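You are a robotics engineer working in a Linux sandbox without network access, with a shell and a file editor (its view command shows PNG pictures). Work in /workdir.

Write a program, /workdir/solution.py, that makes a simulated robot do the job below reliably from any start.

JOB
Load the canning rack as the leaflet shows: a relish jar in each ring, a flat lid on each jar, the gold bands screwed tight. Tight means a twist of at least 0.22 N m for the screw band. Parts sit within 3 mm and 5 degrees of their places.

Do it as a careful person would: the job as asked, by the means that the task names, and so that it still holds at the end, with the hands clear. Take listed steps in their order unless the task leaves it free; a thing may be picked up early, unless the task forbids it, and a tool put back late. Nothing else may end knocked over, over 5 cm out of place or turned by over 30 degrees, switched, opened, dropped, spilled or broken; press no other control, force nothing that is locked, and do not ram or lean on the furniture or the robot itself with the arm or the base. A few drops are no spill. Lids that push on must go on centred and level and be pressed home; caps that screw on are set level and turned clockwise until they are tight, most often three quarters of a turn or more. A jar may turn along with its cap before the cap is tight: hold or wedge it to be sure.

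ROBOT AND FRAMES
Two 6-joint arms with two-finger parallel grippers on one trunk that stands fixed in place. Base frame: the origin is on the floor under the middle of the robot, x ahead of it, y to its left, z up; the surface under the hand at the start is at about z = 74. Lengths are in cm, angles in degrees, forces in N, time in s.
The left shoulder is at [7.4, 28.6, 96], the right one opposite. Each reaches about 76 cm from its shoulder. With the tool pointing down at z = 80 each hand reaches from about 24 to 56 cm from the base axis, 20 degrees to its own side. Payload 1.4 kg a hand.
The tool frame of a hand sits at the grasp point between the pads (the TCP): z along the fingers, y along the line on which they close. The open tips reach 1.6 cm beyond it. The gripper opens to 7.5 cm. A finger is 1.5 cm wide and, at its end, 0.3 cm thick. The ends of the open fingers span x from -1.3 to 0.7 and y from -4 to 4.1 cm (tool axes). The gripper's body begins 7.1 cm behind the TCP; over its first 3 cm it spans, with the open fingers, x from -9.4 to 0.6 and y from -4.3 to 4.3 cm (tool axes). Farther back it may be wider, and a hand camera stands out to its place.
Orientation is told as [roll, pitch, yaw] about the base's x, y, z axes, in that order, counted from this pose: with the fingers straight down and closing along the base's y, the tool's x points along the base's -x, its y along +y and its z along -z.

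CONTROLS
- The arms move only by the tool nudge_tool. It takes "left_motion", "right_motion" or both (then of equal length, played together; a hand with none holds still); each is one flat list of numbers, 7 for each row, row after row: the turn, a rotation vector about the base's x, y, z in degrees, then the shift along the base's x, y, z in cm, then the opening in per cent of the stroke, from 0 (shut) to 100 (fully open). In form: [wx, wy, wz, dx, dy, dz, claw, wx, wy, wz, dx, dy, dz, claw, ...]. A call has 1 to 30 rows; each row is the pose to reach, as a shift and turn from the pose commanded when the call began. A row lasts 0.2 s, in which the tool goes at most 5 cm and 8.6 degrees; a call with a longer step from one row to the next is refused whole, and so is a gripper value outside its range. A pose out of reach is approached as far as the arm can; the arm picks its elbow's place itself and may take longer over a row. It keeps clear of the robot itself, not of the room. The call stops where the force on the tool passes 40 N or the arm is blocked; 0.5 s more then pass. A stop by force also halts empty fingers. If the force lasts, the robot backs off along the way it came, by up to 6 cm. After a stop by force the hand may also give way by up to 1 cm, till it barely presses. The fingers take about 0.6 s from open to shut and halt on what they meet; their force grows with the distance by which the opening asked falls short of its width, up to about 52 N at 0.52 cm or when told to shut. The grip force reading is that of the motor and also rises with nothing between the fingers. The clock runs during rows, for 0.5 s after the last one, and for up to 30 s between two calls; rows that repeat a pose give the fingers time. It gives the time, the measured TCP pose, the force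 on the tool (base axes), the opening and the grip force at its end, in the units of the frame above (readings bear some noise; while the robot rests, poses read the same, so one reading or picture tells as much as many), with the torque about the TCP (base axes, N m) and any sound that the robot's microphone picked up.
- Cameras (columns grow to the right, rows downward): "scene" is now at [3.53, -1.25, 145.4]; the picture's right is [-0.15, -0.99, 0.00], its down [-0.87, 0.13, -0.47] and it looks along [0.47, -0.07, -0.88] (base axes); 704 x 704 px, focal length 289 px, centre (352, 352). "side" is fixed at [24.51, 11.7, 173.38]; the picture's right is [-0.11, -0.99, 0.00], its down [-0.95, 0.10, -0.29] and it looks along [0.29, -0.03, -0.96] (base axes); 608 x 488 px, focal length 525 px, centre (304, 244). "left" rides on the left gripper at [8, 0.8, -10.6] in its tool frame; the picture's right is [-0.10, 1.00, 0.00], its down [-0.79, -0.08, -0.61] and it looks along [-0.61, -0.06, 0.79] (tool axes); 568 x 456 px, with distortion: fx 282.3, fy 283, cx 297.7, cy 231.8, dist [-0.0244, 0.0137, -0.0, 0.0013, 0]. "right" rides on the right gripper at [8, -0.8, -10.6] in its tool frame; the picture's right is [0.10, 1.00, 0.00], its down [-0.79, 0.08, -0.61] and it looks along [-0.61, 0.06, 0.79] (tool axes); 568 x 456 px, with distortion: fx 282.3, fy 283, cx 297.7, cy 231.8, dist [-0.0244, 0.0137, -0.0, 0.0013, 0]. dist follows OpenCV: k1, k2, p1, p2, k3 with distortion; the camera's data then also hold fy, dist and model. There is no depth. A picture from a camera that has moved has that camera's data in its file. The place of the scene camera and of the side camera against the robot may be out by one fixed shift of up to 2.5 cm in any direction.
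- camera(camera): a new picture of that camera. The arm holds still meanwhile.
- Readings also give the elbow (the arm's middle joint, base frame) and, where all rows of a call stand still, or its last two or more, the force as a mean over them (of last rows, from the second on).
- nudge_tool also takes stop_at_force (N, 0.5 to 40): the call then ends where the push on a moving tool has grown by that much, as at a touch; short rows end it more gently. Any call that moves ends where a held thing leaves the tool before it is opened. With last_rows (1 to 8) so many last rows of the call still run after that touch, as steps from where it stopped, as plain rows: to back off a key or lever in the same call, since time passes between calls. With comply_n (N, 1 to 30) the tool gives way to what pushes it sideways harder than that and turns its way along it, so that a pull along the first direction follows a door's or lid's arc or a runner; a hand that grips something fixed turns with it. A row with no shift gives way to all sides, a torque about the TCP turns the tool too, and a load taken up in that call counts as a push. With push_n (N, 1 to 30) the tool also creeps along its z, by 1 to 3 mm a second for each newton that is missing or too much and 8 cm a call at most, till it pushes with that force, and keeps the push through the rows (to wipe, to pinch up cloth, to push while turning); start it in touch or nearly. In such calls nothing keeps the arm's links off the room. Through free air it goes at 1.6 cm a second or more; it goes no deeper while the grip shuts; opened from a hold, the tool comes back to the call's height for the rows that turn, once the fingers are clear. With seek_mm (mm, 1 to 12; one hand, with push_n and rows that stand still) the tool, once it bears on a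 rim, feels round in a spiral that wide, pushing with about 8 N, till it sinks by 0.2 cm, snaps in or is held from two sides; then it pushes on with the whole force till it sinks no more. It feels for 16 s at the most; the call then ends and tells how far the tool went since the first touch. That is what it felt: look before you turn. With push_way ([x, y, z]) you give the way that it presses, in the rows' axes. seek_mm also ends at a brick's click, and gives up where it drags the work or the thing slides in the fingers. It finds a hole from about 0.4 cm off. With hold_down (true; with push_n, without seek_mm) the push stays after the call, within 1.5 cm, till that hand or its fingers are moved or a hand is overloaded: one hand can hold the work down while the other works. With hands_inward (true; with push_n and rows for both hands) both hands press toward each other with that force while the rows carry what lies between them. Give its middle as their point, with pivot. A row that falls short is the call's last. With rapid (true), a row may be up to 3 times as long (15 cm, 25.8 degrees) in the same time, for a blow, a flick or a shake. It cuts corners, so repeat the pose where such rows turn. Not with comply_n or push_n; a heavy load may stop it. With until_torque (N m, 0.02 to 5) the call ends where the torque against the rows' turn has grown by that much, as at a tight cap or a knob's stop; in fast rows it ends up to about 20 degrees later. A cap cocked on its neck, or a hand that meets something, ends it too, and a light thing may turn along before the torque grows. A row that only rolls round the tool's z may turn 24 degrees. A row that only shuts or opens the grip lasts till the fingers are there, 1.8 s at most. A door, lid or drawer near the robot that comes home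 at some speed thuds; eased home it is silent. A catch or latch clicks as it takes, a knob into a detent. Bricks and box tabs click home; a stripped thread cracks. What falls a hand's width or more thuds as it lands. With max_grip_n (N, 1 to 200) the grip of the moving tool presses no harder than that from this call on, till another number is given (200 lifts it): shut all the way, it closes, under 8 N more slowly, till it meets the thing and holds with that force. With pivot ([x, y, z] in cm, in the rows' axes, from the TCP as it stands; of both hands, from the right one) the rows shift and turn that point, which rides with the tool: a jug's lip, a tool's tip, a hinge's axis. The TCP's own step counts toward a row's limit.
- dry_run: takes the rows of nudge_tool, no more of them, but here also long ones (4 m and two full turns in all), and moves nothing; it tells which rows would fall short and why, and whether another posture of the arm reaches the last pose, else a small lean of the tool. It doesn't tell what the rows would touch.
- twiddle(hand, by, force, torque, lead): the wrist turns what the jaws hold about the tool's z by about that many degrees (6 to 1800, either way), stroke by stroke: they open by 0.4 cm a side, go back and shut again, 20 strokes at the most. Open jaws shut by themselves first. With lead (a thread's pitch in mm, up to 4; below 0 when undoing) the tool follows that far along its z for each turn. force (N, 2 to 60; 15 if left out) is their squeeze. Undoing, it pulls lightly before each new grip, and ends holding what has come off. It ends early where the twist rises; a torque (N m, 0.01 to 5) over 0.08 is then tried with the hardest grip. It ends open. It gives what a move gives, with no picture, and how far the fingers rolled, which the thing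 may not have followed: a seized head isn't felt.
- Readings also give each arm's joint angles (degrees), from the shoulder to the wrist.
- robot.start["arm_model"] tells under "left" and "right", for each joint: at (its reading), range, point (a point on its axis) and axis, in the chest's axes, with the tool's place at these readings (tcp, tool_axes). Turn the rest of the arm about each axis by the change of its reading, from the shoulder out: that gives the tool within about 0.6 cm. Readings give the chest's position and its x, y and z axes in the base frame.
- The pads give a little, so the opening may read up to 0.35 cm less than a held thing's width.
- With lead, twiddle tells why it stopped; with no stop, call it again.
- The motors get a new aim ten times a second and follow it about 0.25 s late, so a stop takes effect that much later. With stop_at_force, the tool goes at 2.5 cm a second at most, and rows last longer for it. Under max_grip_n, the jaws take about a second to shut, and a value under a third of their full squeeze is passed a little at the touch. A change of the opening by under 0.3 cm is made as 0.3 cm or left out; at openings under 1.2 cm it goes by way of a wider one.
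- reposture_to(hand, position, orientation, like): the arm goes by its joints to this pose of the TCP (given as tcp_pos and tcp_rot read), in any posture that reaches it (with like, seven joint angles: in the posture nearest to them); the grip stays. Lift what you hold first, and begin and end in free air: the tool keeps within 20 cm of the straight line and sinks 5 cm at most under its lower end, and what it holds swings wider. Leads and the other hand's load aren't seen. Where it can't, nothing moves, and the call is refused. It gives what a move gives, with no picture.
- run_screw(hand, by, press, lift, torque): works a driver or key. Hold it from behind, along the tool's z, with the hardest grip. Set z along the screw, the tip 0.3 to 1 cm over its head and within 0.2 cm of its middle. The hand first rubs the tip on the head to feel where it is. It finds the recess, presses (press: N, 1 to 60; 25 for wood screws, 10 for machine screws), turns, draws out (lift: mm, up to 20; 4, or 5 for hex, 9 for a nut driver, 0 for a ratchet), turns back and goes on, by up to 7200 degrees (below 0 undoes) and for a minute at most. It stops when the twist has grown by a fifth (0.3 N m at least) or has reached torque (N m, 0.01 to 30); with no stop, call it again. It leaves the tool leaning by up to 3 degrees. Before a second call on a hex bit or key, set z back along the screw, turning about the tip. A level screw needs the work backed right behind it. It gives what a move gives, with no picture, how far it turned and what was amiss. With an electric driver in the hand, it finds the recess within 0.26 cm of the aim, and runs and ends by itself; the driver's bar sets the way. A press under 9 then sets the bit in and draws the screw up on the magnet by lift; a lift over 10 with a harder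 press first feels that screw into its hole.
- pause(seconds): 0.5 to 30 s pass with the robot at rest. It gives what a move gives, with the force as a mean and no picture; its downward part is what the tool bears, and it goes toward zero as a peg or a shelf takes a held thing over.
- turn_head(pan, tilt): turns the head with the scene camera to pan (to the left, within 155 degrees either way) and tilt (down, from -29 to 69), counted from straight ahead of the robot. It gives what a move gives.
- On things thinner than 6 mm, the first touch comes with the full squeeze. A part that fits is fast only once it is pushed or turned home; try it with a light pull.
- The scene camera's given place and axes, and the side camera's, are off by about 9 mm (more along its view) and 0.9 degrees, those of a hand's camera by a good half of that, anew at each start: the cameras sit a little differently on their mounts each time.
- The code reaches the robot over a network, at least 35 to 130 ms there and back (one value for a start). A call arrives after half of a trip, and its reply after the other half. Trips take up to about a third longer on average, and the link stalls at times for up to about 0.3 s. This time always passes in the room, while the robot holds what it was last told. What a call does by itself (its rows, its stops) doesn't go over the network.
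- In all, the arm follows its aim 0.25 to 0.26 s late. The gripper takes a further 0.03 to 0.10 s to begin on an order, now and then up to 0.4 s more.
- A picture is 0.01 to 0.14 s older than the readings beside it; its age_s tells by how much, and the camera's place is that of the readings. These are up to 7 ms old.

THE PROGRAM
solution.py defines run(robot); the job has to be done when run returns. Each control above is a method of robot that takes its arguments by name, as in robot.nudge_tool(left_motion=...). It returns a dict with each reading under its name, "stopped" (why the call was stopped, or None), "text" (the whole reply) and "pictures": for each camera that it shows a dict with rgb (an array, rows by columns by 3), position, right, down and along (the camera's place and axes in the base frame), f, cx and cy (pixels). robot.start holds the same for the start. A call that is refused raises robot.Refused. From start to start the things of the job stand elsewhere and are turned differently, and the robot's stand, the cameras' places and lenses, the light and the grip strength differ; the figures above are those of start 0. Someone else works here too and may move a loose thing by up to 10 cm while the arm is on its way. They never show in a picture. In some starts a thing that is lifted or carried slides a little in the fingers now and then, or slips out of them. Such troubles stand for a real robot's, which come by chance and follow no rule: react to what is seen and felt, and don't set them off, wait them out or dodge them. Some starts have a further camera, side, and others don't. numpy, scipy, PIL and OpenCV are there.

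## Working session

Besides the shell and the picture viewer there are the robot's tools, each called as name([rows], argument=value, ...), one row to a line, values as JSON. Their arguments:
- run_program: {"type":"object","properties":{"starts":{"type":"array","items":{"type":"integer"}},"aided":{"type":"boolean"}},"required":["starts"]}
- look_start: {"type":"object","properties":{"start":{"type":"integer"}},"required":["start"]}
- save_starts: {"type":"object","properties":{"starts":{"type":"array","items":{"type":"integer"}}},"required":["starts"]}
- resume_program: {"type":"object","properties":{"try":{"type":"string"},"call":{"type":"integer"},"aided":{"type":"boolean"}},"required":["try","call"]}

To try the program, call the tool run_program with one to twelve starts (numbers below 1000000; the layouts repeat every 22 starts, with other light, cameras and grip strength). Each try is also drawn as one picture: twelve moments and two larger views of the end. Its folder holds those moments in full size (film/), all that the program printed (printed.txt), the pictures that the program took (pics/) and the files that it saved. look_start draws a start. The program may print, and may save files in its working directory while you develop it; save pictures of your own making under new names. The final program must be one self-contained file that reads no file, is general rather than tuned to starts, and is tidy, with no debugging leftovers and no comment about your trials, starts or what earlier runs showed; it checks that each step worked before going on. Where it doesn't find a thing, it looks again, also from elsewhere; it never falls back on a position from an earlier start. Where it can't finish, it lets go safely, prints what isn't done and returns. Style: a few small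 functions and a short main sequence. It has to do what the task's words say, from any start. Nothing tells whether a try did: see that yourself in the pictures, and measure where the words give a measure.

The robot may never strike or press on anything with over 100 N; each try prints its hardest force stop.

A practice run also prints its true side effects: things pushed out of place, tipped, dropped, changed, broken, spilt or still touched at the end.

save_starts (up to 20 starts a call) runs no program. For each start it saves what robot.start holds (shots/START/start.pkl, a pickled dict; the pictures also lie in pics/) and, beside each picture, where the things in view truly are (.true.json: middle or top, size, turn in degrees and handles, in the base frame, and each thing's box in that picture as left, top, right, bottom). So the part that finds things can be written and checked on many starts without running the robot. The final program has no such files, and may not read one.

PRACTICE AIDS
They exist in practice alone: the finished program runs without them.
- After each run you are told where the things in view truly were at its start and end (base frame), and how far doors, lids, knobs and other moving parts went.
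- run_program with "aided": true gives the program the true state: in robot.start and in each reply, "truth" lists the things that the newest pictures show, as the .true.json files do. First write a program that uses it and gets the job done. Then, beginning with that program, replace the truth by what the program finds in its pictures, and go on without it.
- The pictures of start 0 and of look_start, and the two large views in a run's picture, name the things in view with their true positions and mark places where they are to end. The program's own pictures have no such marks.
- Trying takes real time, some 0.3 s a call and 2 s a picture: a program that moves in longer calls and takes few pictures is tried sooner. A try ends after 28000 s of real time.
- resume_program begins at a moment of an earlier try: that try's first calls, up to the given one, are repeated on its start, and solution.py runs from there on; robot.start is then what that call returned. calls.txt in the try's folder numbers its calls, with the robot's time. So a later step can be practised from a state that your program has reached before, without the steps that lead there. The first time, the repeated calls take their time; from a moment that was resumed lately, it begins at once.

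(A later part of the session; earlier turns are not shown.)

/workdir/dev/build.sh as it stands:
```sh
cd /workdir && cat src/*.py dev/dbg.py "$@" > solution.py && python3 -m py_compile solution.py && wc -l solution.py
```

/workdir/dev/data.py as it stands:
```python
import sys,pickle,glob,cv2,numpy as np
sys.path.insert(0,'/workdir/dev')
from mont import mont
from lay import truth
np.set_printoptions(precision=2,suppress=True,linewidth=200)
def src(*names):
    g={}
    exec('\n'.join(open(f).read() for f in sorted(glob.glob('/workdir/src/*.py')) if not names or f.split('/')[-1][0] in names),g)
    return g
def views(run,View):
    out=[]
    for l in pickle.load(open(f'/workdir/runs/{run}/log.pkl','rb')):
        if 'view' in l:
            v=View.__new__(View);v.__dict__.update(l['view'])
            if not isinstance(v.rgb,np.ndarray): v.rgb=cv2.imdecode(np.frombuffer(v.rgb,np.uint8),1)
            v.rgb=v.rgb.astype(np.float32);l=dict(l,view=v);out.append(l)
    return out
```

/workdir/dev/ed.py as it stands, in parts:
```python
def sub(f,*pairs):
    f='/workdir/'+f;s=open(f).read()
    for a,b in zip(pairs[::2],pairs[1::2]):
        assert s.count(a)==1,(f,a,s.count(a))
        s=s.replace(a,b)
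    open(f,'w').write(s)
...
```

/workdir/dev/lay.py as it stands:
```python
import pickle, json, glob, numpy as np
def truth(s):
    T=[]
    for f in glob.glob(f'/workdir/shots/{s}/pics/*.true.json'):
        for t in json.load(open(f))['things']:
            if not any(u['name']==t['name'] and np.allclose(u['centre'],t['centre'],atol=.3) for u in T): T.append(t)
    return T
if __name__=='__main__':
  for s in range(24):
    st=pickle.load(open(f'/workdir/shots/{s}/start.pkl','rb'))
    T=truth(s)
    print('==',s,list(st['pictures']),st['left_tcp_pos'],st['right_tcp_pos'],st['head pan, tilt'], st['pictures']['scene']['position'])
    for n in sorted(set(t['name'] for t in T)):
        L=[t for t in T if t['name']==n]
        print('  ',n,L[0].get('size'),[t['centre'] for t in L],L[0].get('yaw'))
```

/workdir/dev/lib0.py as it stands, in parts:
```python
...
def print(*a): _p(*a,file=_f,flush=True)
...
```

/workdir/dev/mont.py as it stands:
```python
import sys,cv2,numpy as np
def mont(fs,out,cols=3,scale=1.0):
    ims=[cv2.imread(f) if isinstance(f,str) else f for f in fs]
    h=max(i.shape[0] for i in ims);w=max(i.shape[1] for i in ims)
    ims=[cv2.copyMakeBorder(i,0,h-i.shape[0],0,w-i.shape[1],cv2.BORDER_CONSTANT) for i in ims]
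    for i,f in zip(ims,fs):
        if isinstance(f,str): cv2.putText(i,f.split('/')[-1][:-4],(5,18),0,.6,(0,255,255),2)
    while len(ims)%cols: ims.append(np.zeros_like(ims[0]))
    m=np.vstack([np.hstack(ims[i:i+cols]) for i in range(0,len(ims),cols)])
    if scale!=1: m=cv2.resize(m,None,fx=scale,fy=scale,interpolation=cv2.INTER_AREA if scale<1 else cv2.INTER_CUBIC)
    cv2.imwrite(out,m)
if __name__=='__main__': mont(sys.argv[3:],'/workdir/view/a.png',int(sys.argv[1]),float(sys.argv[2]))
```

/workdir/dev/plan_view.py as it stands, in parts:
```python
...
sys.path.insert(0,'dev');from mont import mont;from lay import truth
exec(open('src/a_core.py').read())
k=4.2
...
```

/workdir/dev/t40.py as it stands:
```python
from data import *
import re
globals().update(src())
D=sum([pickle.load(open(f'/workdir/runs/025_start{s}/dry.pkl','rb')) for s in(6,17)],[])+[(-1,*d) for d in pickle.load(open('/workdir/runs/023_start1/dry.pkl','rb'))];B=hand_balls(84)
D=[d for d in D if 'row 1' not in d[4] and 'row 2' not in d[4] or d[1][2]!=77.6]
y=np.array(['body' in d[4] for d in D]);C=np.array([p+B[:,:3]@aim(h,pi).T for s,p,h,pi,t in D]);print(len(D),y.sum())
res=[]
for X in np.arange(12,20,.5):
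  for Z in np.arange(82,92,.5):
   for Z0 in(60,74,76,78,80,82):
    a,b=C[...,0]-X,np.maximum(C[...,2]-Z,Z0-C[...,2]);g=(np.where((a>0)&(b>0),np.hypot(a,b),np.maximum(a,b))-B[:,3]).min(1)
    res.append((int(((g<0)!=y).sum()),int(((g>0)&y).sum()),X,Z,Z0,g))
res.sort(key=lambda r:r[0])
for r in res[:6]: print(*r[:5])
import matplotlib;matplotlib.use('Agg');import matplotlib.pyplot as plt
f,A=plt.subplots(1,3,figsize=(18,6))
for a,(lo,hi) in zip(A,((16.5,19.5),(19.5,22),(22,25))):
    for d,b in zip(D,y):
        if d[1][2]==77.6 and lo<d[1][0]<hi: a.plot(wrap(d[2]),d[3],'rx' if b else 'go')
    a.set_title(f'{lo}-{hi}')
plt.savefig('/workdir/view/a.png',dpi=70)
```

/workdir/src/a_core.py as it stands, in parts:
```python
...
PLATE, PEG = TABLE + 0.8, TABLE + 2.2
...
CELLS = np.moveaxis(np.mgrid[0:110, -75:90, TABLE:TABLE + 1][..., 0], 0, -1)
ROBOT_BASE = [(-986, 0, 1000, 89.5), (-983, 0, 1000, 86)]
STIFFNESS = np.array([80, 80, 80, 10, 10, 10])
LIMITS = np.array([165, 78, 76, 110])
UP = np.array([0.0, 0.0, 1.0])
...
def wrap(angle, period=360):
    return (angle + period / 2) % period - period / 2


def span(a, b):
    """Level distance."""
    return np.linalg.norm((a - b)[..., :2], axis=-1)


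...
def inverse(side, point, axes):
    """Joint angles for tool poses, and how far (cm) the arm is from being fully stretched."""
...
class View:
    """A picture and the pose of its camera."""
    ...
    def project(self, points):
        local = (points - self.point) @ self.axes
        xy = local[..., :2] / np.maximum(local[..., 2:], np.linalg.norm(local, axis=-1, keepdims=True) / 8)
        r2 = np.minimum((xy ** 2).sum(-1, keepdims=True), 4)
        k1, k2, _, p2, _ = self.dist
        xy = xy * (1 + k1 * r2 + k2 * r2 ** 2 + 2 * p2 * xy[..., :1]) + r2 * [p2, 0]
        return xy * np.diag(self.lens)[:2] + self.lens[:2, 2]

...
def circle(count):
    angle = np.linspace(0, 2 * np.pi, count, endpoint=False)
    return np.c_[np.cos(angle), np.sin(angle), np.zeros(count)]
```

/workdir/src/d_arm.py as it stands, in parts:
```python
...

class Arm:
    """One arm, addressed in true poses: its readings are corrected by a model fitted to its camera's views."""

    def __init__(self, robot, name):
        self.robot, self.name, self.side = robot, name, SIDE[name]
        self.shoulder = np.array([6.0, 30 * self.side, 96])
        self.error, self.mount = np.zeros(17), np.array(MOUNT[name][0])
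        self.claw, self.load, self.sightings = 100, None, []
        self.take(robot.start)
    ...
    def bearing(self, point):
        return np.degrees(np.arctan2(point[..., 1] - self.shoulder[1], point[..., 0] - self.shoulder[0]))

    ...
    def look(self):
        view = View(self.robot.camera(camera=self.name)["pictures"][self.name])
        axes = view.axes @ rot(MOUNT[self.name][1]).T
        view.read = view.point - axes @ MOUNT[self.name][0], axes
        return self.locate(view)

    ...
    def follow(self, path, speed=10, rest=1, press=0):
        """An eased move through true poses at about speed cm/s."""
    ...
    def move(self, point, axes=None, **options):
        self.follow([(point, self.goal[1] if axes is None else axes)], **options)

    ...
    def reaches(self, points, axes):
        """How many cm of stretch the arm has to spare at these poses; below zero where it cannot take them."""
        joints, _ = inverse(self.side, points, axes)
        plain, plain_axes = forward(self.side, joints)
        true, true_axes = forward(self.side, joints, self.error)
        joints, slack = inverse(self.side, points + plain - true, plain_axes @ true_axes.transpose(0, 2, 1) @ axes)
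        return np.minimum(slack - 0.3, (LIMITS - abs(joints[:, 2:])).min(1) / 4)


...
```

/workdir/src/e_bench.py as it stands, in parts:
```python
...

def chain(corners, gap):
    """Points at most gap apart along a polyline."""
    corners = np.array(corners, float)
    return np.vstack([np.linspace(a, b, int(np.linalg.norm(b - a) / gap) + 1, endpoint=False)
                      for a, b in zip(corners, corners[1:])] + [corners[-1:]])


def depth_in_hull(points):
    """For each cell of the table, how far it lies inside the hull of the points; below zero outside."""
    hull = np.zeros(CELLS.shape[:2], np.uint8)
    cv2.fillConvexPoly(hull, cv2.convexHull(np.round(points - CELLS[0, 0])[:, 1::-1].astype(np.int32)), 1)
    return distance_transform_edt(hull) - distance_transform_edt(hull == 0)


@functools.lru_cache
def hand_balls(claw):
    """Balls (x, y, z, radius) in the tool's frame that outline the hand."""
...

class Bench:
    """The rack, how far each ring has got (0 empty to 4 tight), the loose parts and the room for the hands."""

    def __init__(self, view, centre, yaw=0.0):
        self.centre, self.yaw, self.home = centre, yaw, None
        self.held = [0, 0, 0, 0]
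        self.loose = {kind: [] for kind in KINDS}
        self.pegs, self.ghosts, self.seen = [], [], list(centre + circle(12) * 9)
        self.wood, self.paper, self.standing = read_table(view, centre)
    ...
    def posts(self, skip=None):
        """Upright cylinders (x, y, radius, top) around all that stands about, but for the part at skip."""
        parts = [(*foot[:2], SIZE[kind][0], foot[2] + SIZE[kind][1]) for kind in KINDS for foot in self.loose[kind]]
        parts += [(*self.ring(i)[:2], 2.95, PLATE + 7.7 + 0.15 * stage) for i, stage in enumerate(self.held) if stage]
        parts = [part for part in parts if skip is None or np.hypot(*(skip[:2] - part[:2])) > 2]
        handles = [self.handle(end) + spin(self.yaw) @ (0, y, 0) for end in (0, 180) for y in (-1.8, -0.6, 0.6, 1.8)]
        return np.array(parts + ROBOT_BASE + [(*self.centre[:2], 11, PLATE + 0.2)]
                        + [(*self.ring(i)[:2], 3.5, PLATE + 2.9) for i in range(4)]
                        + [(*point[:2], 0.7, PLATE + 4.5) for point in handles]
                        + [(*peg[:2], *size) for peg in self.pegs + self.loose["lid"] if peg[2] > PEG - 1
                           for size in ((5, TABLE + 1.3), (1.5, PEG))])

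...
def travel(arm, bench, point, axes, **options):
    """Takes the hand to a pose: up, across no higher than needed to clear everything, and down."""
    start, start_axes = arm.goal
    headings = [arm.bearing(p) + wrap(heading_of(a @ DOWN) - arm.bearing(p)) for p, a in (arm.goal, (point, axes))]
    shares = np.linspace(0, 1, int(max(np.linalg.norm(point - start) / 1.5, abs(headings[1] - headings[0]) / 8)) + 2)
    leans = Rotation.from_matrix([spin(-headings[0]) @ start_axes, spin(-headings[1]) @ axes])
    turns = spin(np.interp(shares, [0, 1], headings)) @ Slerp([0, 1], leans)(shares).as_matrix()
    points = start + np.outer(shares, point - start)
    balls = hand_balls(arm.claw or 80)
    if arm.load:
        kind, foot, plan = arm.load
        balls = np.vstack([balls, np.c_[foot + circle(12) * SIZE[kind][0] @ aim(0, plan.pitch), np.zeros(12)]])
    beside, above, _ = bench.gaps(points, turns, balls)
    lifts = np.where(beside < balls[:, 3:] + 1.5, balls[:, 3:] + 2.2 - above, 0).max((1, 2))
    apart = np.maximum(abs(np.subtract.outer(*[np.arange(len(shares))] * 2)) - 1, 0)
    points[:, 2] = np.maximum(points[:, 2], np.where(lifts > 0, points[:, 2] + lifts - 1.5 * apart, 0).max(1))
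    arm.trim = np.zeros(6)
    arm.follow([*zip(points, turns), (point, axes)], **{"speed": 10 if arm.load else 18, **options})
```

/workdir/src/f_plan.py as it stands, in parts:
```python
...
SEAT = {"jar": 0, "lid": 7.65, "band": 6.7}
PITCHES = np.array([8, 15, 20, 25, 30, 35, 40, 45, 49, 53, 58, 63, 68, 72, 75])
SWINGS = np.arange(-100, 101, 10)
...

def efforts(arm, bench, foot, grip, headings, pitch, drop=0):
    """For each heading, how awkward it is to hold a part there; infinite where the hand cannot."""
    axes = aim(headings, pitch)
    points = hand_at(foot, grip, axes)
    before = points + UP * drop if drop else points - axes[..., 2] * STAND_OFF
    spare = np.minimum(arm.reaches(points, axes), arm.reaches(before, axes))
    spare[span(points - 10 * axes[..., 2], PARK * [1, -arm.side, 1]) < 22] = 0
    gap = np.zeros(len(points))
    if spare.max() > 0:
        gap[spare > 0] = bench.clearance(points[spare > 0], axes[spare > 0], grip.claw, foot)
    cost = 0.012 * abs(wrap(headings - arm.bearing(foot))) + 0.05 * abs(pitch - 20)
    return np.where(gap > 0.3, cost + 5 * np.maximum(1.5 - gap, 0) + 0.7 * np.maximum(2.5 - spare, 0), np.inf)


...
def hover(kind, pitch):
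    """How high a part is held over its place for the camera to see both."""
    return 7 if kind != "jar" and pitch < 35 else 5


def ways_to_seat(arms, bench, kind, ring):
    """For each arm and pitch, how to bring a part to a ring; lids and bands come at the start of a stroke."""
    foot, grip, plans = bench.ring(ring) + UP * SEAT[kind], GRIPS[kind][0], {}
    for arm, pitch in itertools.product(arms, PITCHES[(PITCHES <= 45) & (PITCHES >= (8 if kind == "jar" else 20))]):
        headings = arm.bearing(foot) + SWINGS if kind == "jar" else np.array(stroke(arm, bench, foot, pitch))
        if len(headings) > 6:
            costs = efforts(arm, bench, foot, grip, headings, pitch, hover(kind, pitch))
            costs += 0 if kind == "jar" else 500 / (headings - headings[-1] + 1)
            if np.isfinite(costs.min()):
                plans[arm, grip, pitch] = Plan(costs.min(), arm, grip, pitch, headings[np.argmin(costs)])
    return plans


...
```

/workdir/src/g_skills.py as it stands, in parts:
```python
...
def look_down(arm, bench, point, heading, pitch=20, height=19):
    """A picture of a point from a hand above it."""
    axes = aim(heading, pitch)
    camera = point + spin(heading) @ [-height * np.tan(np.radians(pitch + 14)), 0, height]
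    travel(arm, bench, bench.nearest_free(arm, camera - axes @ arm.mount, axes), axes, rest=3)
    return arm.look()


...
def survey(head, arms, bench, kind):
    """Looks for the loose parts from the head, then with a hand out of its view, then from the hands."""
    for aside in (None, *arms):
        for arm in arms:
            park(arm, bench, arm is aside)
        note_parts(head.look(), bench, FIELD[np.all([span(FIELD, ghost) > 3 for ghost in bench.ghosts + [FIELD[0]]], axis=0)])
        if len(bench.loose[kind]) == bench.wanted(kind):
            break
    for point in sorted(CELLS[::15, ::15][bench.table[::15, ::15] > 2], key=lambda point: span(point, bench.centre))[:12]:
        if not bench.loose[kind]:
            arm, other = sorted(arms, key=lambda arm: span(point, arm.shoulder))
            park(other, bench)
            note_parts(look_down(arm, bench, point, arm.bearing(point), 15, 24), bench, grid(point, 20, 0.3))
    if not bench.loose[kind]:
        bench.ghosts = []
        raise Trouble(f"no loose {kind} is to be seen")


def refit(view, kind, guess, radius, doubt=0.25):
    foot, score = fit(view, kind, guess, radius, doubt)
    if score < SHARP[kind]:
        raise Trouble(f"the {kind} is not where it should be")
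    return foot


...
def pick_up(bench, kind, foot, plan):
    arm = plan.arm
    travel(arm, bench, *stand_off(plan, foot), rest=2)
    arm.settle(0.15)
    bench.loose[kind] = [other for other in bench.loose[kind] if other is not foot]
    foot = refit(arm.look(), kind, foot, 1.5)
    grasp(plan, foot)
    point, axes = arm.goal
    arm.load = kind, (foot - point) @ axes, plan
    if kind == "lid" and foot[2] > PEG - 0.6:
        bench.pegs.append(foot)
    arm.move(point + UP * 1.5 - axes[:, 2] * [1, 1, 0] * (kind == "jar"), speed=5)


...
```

View /workdir/view/a.png

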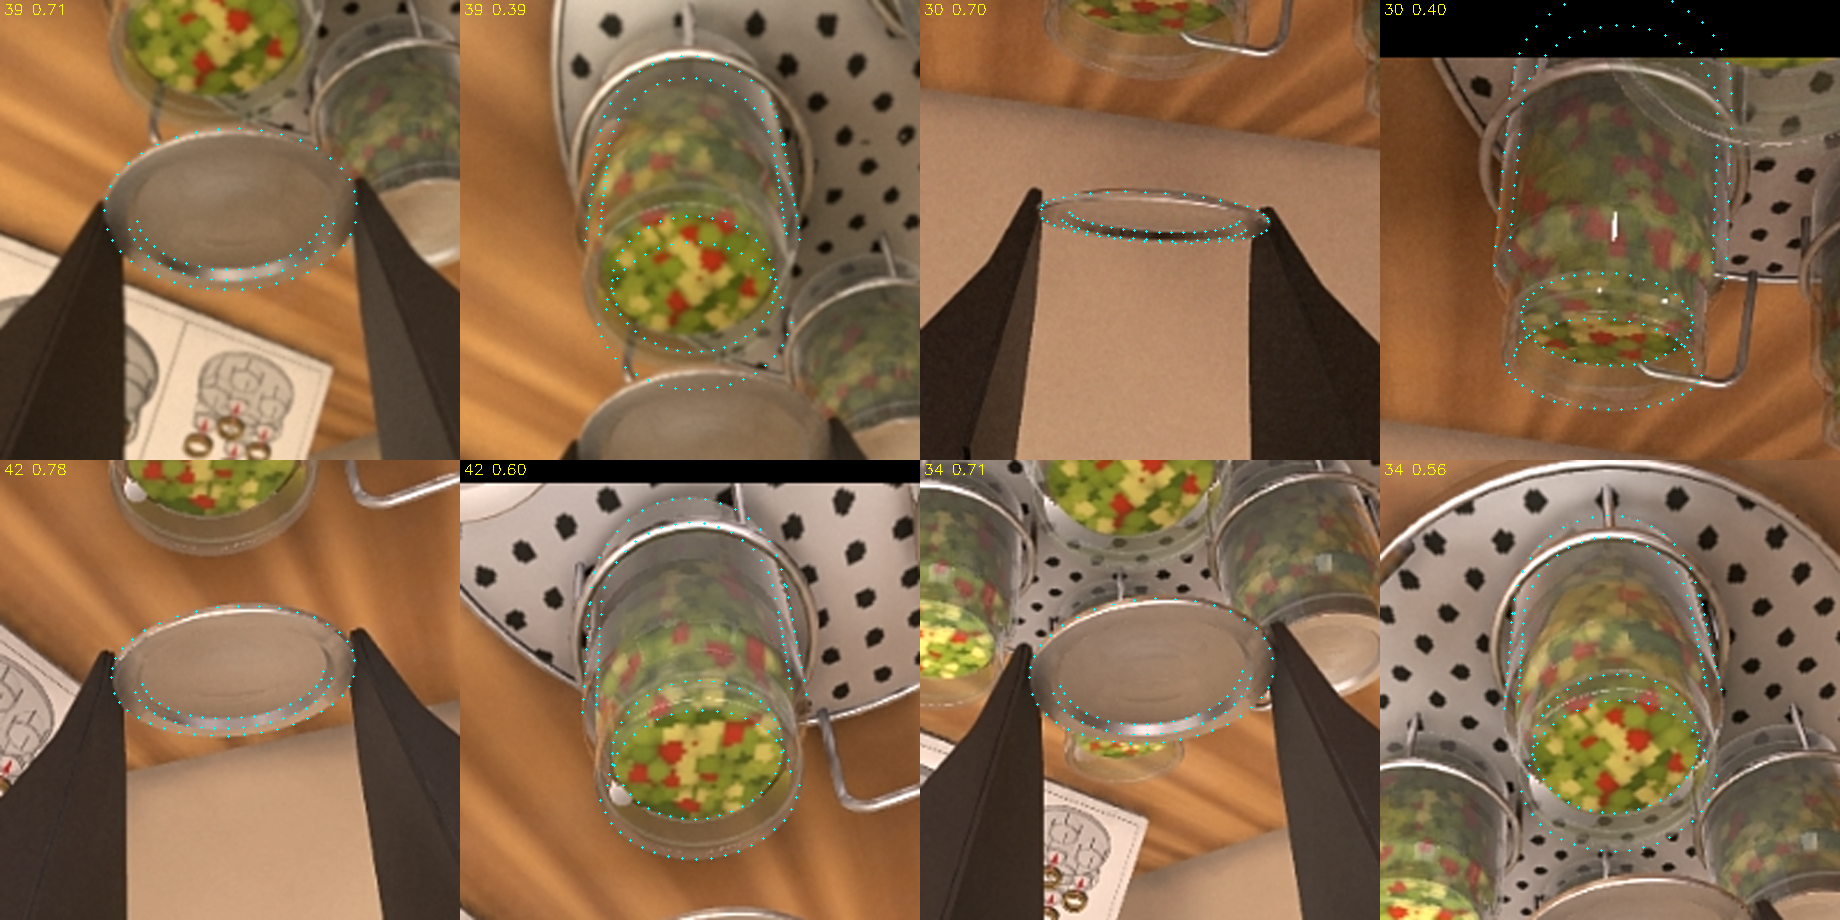

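```bash
cd /workdir/dev; python3 - <<'E'
s=open('t40.py').read();s=s[:s.index('import matplotlib')]+'''ims=[];g=res[0][5]
for lo,hi in((15,17.5),(17.5,19.5),(19.5,22),(22,25)):
    im=np.full((230,740,3),255,np.uint8)
    for h in range(-180,181,45): cv2.line(im,(370+2*h,0),(370+2*h,230),(200,200,200));cv2.putText(im,str(h),(372+2*h,225),0,.35,(0,0,0))
    for p in(0,20,40): cv2.line(im,(0,150-3*p),(740,150-3*p),(200,200,200))
    for d,b,gg in zip(D,y,g):
        if d[1][2]==77.6 and lo<d[1][0]<hi: cv2.circle(im,(int(370+2*wrap(d[2])),int(150-3*d[3])),5 if (gg<0)!=b else 3,(0,0,255) if b else (0,160,0),-1)
    cv2.putText(im,f'{lo}-{hi}',(3,14),0,.5,(0,0,0));ims.append(im)
mont(ims,'/workdir/view/a.png',2)
for i in np.flatnonzero((g<0)!=y): print(D[i][0],D[i][1],round(D[i][2]),round(D[i][3]),round(g[i],1),y[i])
'''
open('t40.py','w').write(s)
E
python3 t40.py | tail -15
```

```text
1 [22.25 -4.17 77.6 ] -115 45 0.4 True
-1 [22.23 -8.07 77.6 ] 108 38 0.1 True
-1 [ 18.62 -12.    77.6 ] 12 1 -0.3 False
1 [18.75 -3.06 77.6 ] -1 12 -0.4 False
-1 [24.44 -4.19 77.6 ] 17 14 -0.0 False
-1 [22.53 -2.26 77.6 ] 96 27 0.3 True
1 [21.01 -0.64 77.6 ] -29 10 -0.0 False
-1 [23.55 -5.03 77.6 ] 73 37 0.3 True
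-1 [17.91 12.52 87.15] 26 8 0.6 True
-1 [33.03 16.31 82.5 ] 10 47 -0.2 False
-1 [17.04  2.37 87.29] 62 53 0.3 True
-1 [21.69 19.78 80.98] 115 38 0.4 True
-1 [14.1  23.3  86.74] 50 52 0.1 True
-1 [14.52  1.82 88.19] 48 56 0.5 True
-1 [17.68 18.65 86.84] 140 52 0.4 True
```

View /workdir/view/a.png

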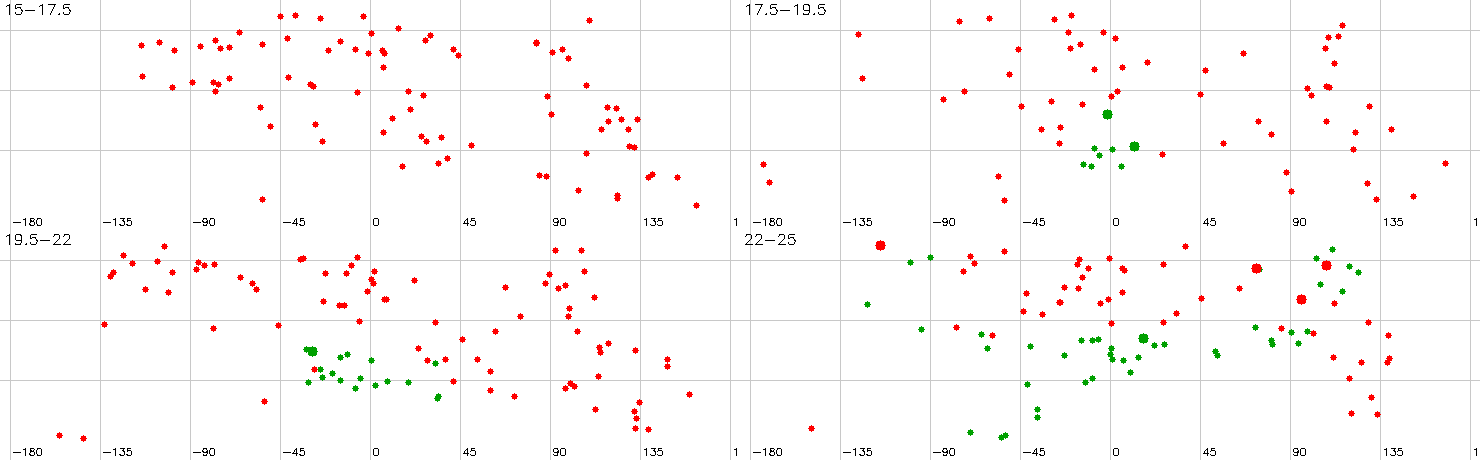

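```bash
cd /workdir/dev; python3 - <<'E'
from data import *
globals().update(src())
ims=[]
for s in(6,17,28):
    st=pickle.load(open(f'/workdir/shots/{s}/start.pkl','rb'))
    for c in('scene','side'):
        if c not in st['pictures']: continue
        v=View(st['pictures'][c]);im=v.rgb[...,::-1].astype(np.uint8).copy();u=v.project(np.array([20,-12,76.])).astype(int)
        im=cv2.resize(im,None,fx=3,fy=3,interpolation=cv2.INTER_CUBIC)
        for x,z,col in((15,83.5,(0,255,0)),(13,83.5,(0,255,255)),(17,85,(0,0,255))):
            for p in v.project(np.array([(x,y,z) for y in range(-30,10,3)]))*3+1: cv2.circle(im,tuple(p.astype(int)),2,col,-1)
        ims.append(im[max(u[1]*3-200,0):u[1]*3+200,max(u[0]*3-250,0):u[0]*3+250])
mont(ims,'/workdir/view/a.png',3)
E
```

```text
(no output)
```

View /workdir/view/a.png

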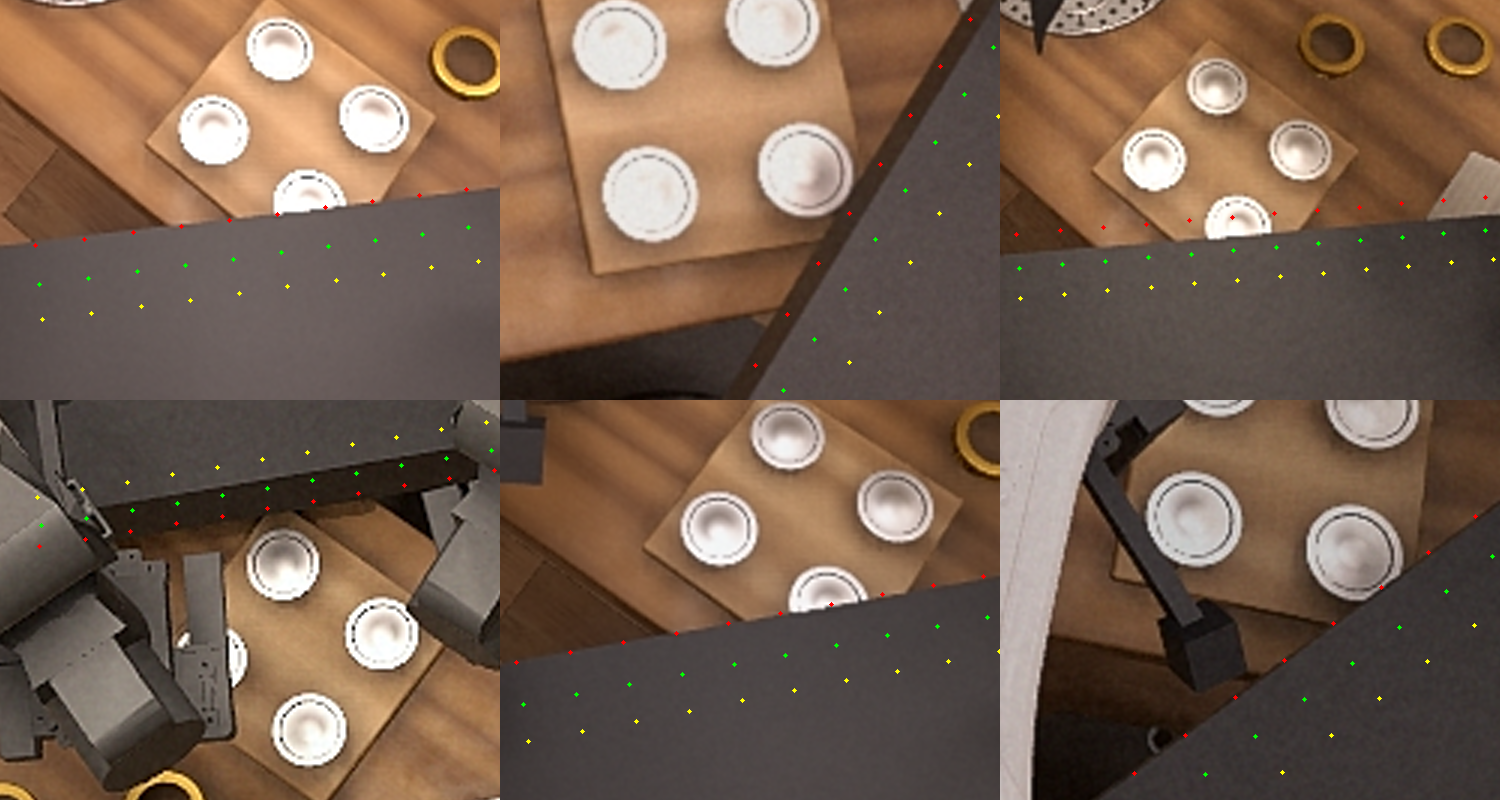

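```bash
cd /workdir/dev; python3 - <<'E'
from ed import *
sub('src/a_core.py','''ROBOT_BASE = [(-986, 0, 1000, 89.5), (-983, 0, 1000, 86)]
''','''LEDGE = np.array([16.7, 85.4])
''')
sub('src/e_bench.py','''ROBOT_BASE + [(*self.centre[:2], 11, PLATE + 0.2)]''','''[(*self.centre[:2], 11, PLATE + 0.2)]''',
'''    lifts = np.where(beside < balls[:, 3:] + 1.5, balls[:, 3:] + 2.2 - above, 0).max((1, 2))
''','''    ledge = (points[:, None] + balls[:, :3] @ turns.transpose(0, 2, 1))[..., ::2] - LEDGE
    beside, above = np.dstack([beside, ledge[..., 0]]), np.dstack([above, ledge[..., 1]])
    lifts = np.where(beside < balls[:, 3:] + 1.5, balls[:, 3:] + 2.2 - above, 0).max((1, 2))
''')
s=open('/workdir/src/e_bench.py').read()
i,j=s.index('def chain('),s.index('def depth_in_hull');ch=s[i:j];k,l=s.index('@functools.lru_cache'),s.index('class Bench');hb=s[k:l]
sub('src/e_bench.py',ch,'',hb,'')
sub('src/d_arm.py','class Arm:',ch+hb+'class Arm:',
'''        """How many cm of stretch the arm has to spare at these poses; below zero where it cannot take them."""''',
'''        """How many cm the arm has to spare at these poses, also from the robot's ledge; below zero where it falls short."""''',
'''        joints, slack = inverse(self.side, points + plain - true, plain_axes @ true_axes.transpose(0, 2, 1) @ axes)
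        return np.minimum(slack - 0.3, (LIMITS - abs(joints[:, 2:])).min(1) / 4)''',
'''        points, axes, balls = points + plain - true, plain_axes @ true_axes.transpose(0, 2, 1) @ axes, hand_balls(90)
        joints, slack = inverse(self.side, points, axes)
        ledge = ((points[:, None] + balls[:, :3] @ axes.transpose(0, 2, 1))[..., ::2] - LEDGE).max(2) - balls[:, 3]
        return np.min([slack - 0.3, (LIMITS - abs(joints[:, 2:])).min(1) / 4, 1.5 * ledge.min(1)], axis=0)''')
sub('src/f_plan.py','PITCHES = np.array([8, 15,','PITCHES = np.array([0, 4, 8, 14,',
'''    return 7 if kind != "jar" and pitch < 35 else 5''','''    return 5 if kind == "jar" else np.interp(pitch, [0, 20, 35], [11, 7, 5])''',
'''PITCHES[(PITCHES <= 45) & (PITCHES >= (8 if kind == "jar" else 20))]''','''PITCHES[PITCHES <= 45]''',
'''def efforts(''','''def hidden(camera, foot):
    """Whether the robot's ledge hides a part from a camera."""
    share = (LEDGE[0] - camera[..., 0]) / np.maximum(foot[0] - 2.5 - camera[..., 0], 0.1)
    return (share > 0) & (camera[..., 2] + share * (foot[2] - camera[..., 2]) < LEDGE[1])


def efforts(''',
'''0.05 * abs(pitch - 20)
''','''0.05 * abs(pitch - 20) + 2 * hidden(before + axes @ arm.mount, foot)
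''')
sub('src/g_skills.py','''    """A picture of a point from a hand above it."""
    axes''','''    """A picture of a point from a hand above it; from the side, if the point lies close to the robot's ledge."""
    heading = np.copysign(85, arm.bearing(point)) if point[0] < 29 and abs(heading) < 70 else heading
    axes''',
'''    for point in sorted(CELLS[::15, ::15][bench.table[::15, ::15] > 2], key=lambda point: span(point, bench.centre))[:12]:''',
'''    points = sorted(CELLS[::15, ::15][bench.table[::15, ::15] > 2], key=lambda point: span(point, bench.centre))
    for point in bench.pegs[:kind == "lid"] + points[:12]:''',
'''    foot = refit(arm.look(), kind, foot, 1.5)
    grasp''','''    view = arm.look()
    foot = foot if hidden(view.point, foot) else refit(view, kind, foot, 1.5)
    grasp''',
'''    arm.move(point + UP * 1.5 - axes[:, 2] * [1, 1, 0] * (kind == "jar"), speed=5)
''','''    point = point + UP * 1.5 - axes[:, 2] * [1, 1, 0] * (kind == "jar")
    arm.follow([(point, axes), (np.maximum(point, [LEDGE[0] + 6, -np.inf, 0]), axes)], speed=5)
''')
E
(python3 sim.py 3 4 5 6 7 8 10 > /tmp/a.txt 2>&1 &  python3 sim.py 11 12 15 17 19 21 > /tmp/b.txt 2>&1; wait); cat /tmp/a.txt /tmp/b.txt | grep -v "^   jar\|^   band"
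```

```text
== 3 [3, 4, 4]
   lid l p14 h-48 c1.4 > c4.1 s180 | l p20 h-51 c1.8 > c3.8 s180 | l p4 h-0 c6.7 > c4.6 s180 | l p4 h-1 c6.9 > c4.6 s180 | 
== 4 [4, 4, 4]
   lid l p20 h-47 c1.2 > c3.9 s165 | l p20 h-42 c0.6 > c3.9 s175 | l p8 h-41 c2.9 > c4.4 s180 | l p8 h-47 c3.4 > c4.5 s170 | 
== 5 [4, 4, 4]
   lid [r p33 h38 c-66.4 [55.1 -1.9] -> [50. -3.],-45] l p40 h-88 c1.4 > c6.3 s105 | r p30 h88 c1.3 > c5.2 s120 | l p20 h-88 c1.2 > c4.3 s135 | l p40 h-161 c7.3 > c5.5 s130 | 
== 6 [4, 4, 4]
   lid l p40 h-92 c1.7 > c6.3 s105 | r p20 h86 c1.5 > c4.3 s135 | l p25 h-91 c1.0 > c4.3 s155 | RELAY r p0 h-2 c5.8 [ 18.5 -16.2]->[33.  6.] | r p20 h53 c0.0 > c3.9 s165 | 
== 7 [4, 4, 4]
   lid l p20 h-48 c0.8 > c3.8 s180 | l p20 h-52 c0.4 > c3.8 s180 | l p20 h-66 c2.6 > c3.8 s180 | l p4 h-51 c2.1 > c4.6 s180 | 
== 8 [4, 4, 4]
   lid l p35 h-82 c1.1 > c6.4 s100 | r p30 h96 c1.5 > c5.1 s125 | l p20 h-82 c0.4 > c4.1 s145 | l p35 h-157 c6.6 > c4.7 s165 | 
== 10 [4, 4, 4]
   lid [r p33 h36 c-46.5 [54.2  3.5] -> [50.  3.],-30] r p40 h80 c1.7 > c6.3 s105 | l p30 h-92 c1.4 > c5.2 s120 | r p20 h80 c1.4 > c4.3 s135 | l p25 h-95 c2.7 > c4.2 s165 | 
== 11 [4, 4, 4]
   lid [r p33 h51 c-26.5 [50.5 -0.2] -> [48. -1.],15] l p40 h-80 c1.2 > c5.9 s115 | r p20 h96 c0.7 > c4.7 s120 | l p25 h-79 c1.5 > c4.3 s155 | r p8 h5 c5.1 > c6.2 s140 | 
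== 12 [4, 4, 4]
   lid l p25 h-87 c0.9 > c4.7 s130 | r p20 h93 c0.9 > c4.3 s135 | l p20 h-87 c0.7 > c3.9 s170 | l p8 h-1 c5.6 > c5.2 s140 | 
== 15 [4, 4, 4]
   lid r p25 h-4 c1.1 > c5.0 s120 | l p20 h-94 c1.1 > c4.2 s140 | r p20 h86 c1.8 > c3.9 s170 | r p35 h98 c4.4 > c4.6 s175 | 
== 17 [4, 4, 4]
   lid l p40 h-88 c1.4 > c6.3 s105 | r p20 h94 c1.0 > c4.3 s135 | l p20 h-88 c0.4 > c4.1 s145 | RELAY r p0 h-3 c5.2 [ 18.9 -10.2]->[30.  9.] | l p20 h-51 c0.1 > c4.0 s155 | 
== 19 [4, 4, 4]
   lid r p35 h79 c1.2 > c5.7 s115 | l p25 h-102 c1.4 > c4.8 s130 | r p20 h78 c1.1 > c3.9 s160 | r p8 h-17 c5.4 > c5.7 s140 | 
== 21 [4, 4, 4]
   lid l p20 h-39 c0.6 > c3.8 s180 | l p20 h-36 c1.3 > c3.8 s180 | l p30 h-135 c2.6 > c4.4 s175 | l p4 h-40 c2.4 > c4.7 s165 | 
```

```bash
cd /workdir; sh dev/build.sh
```

```text
1390 solution.py
```

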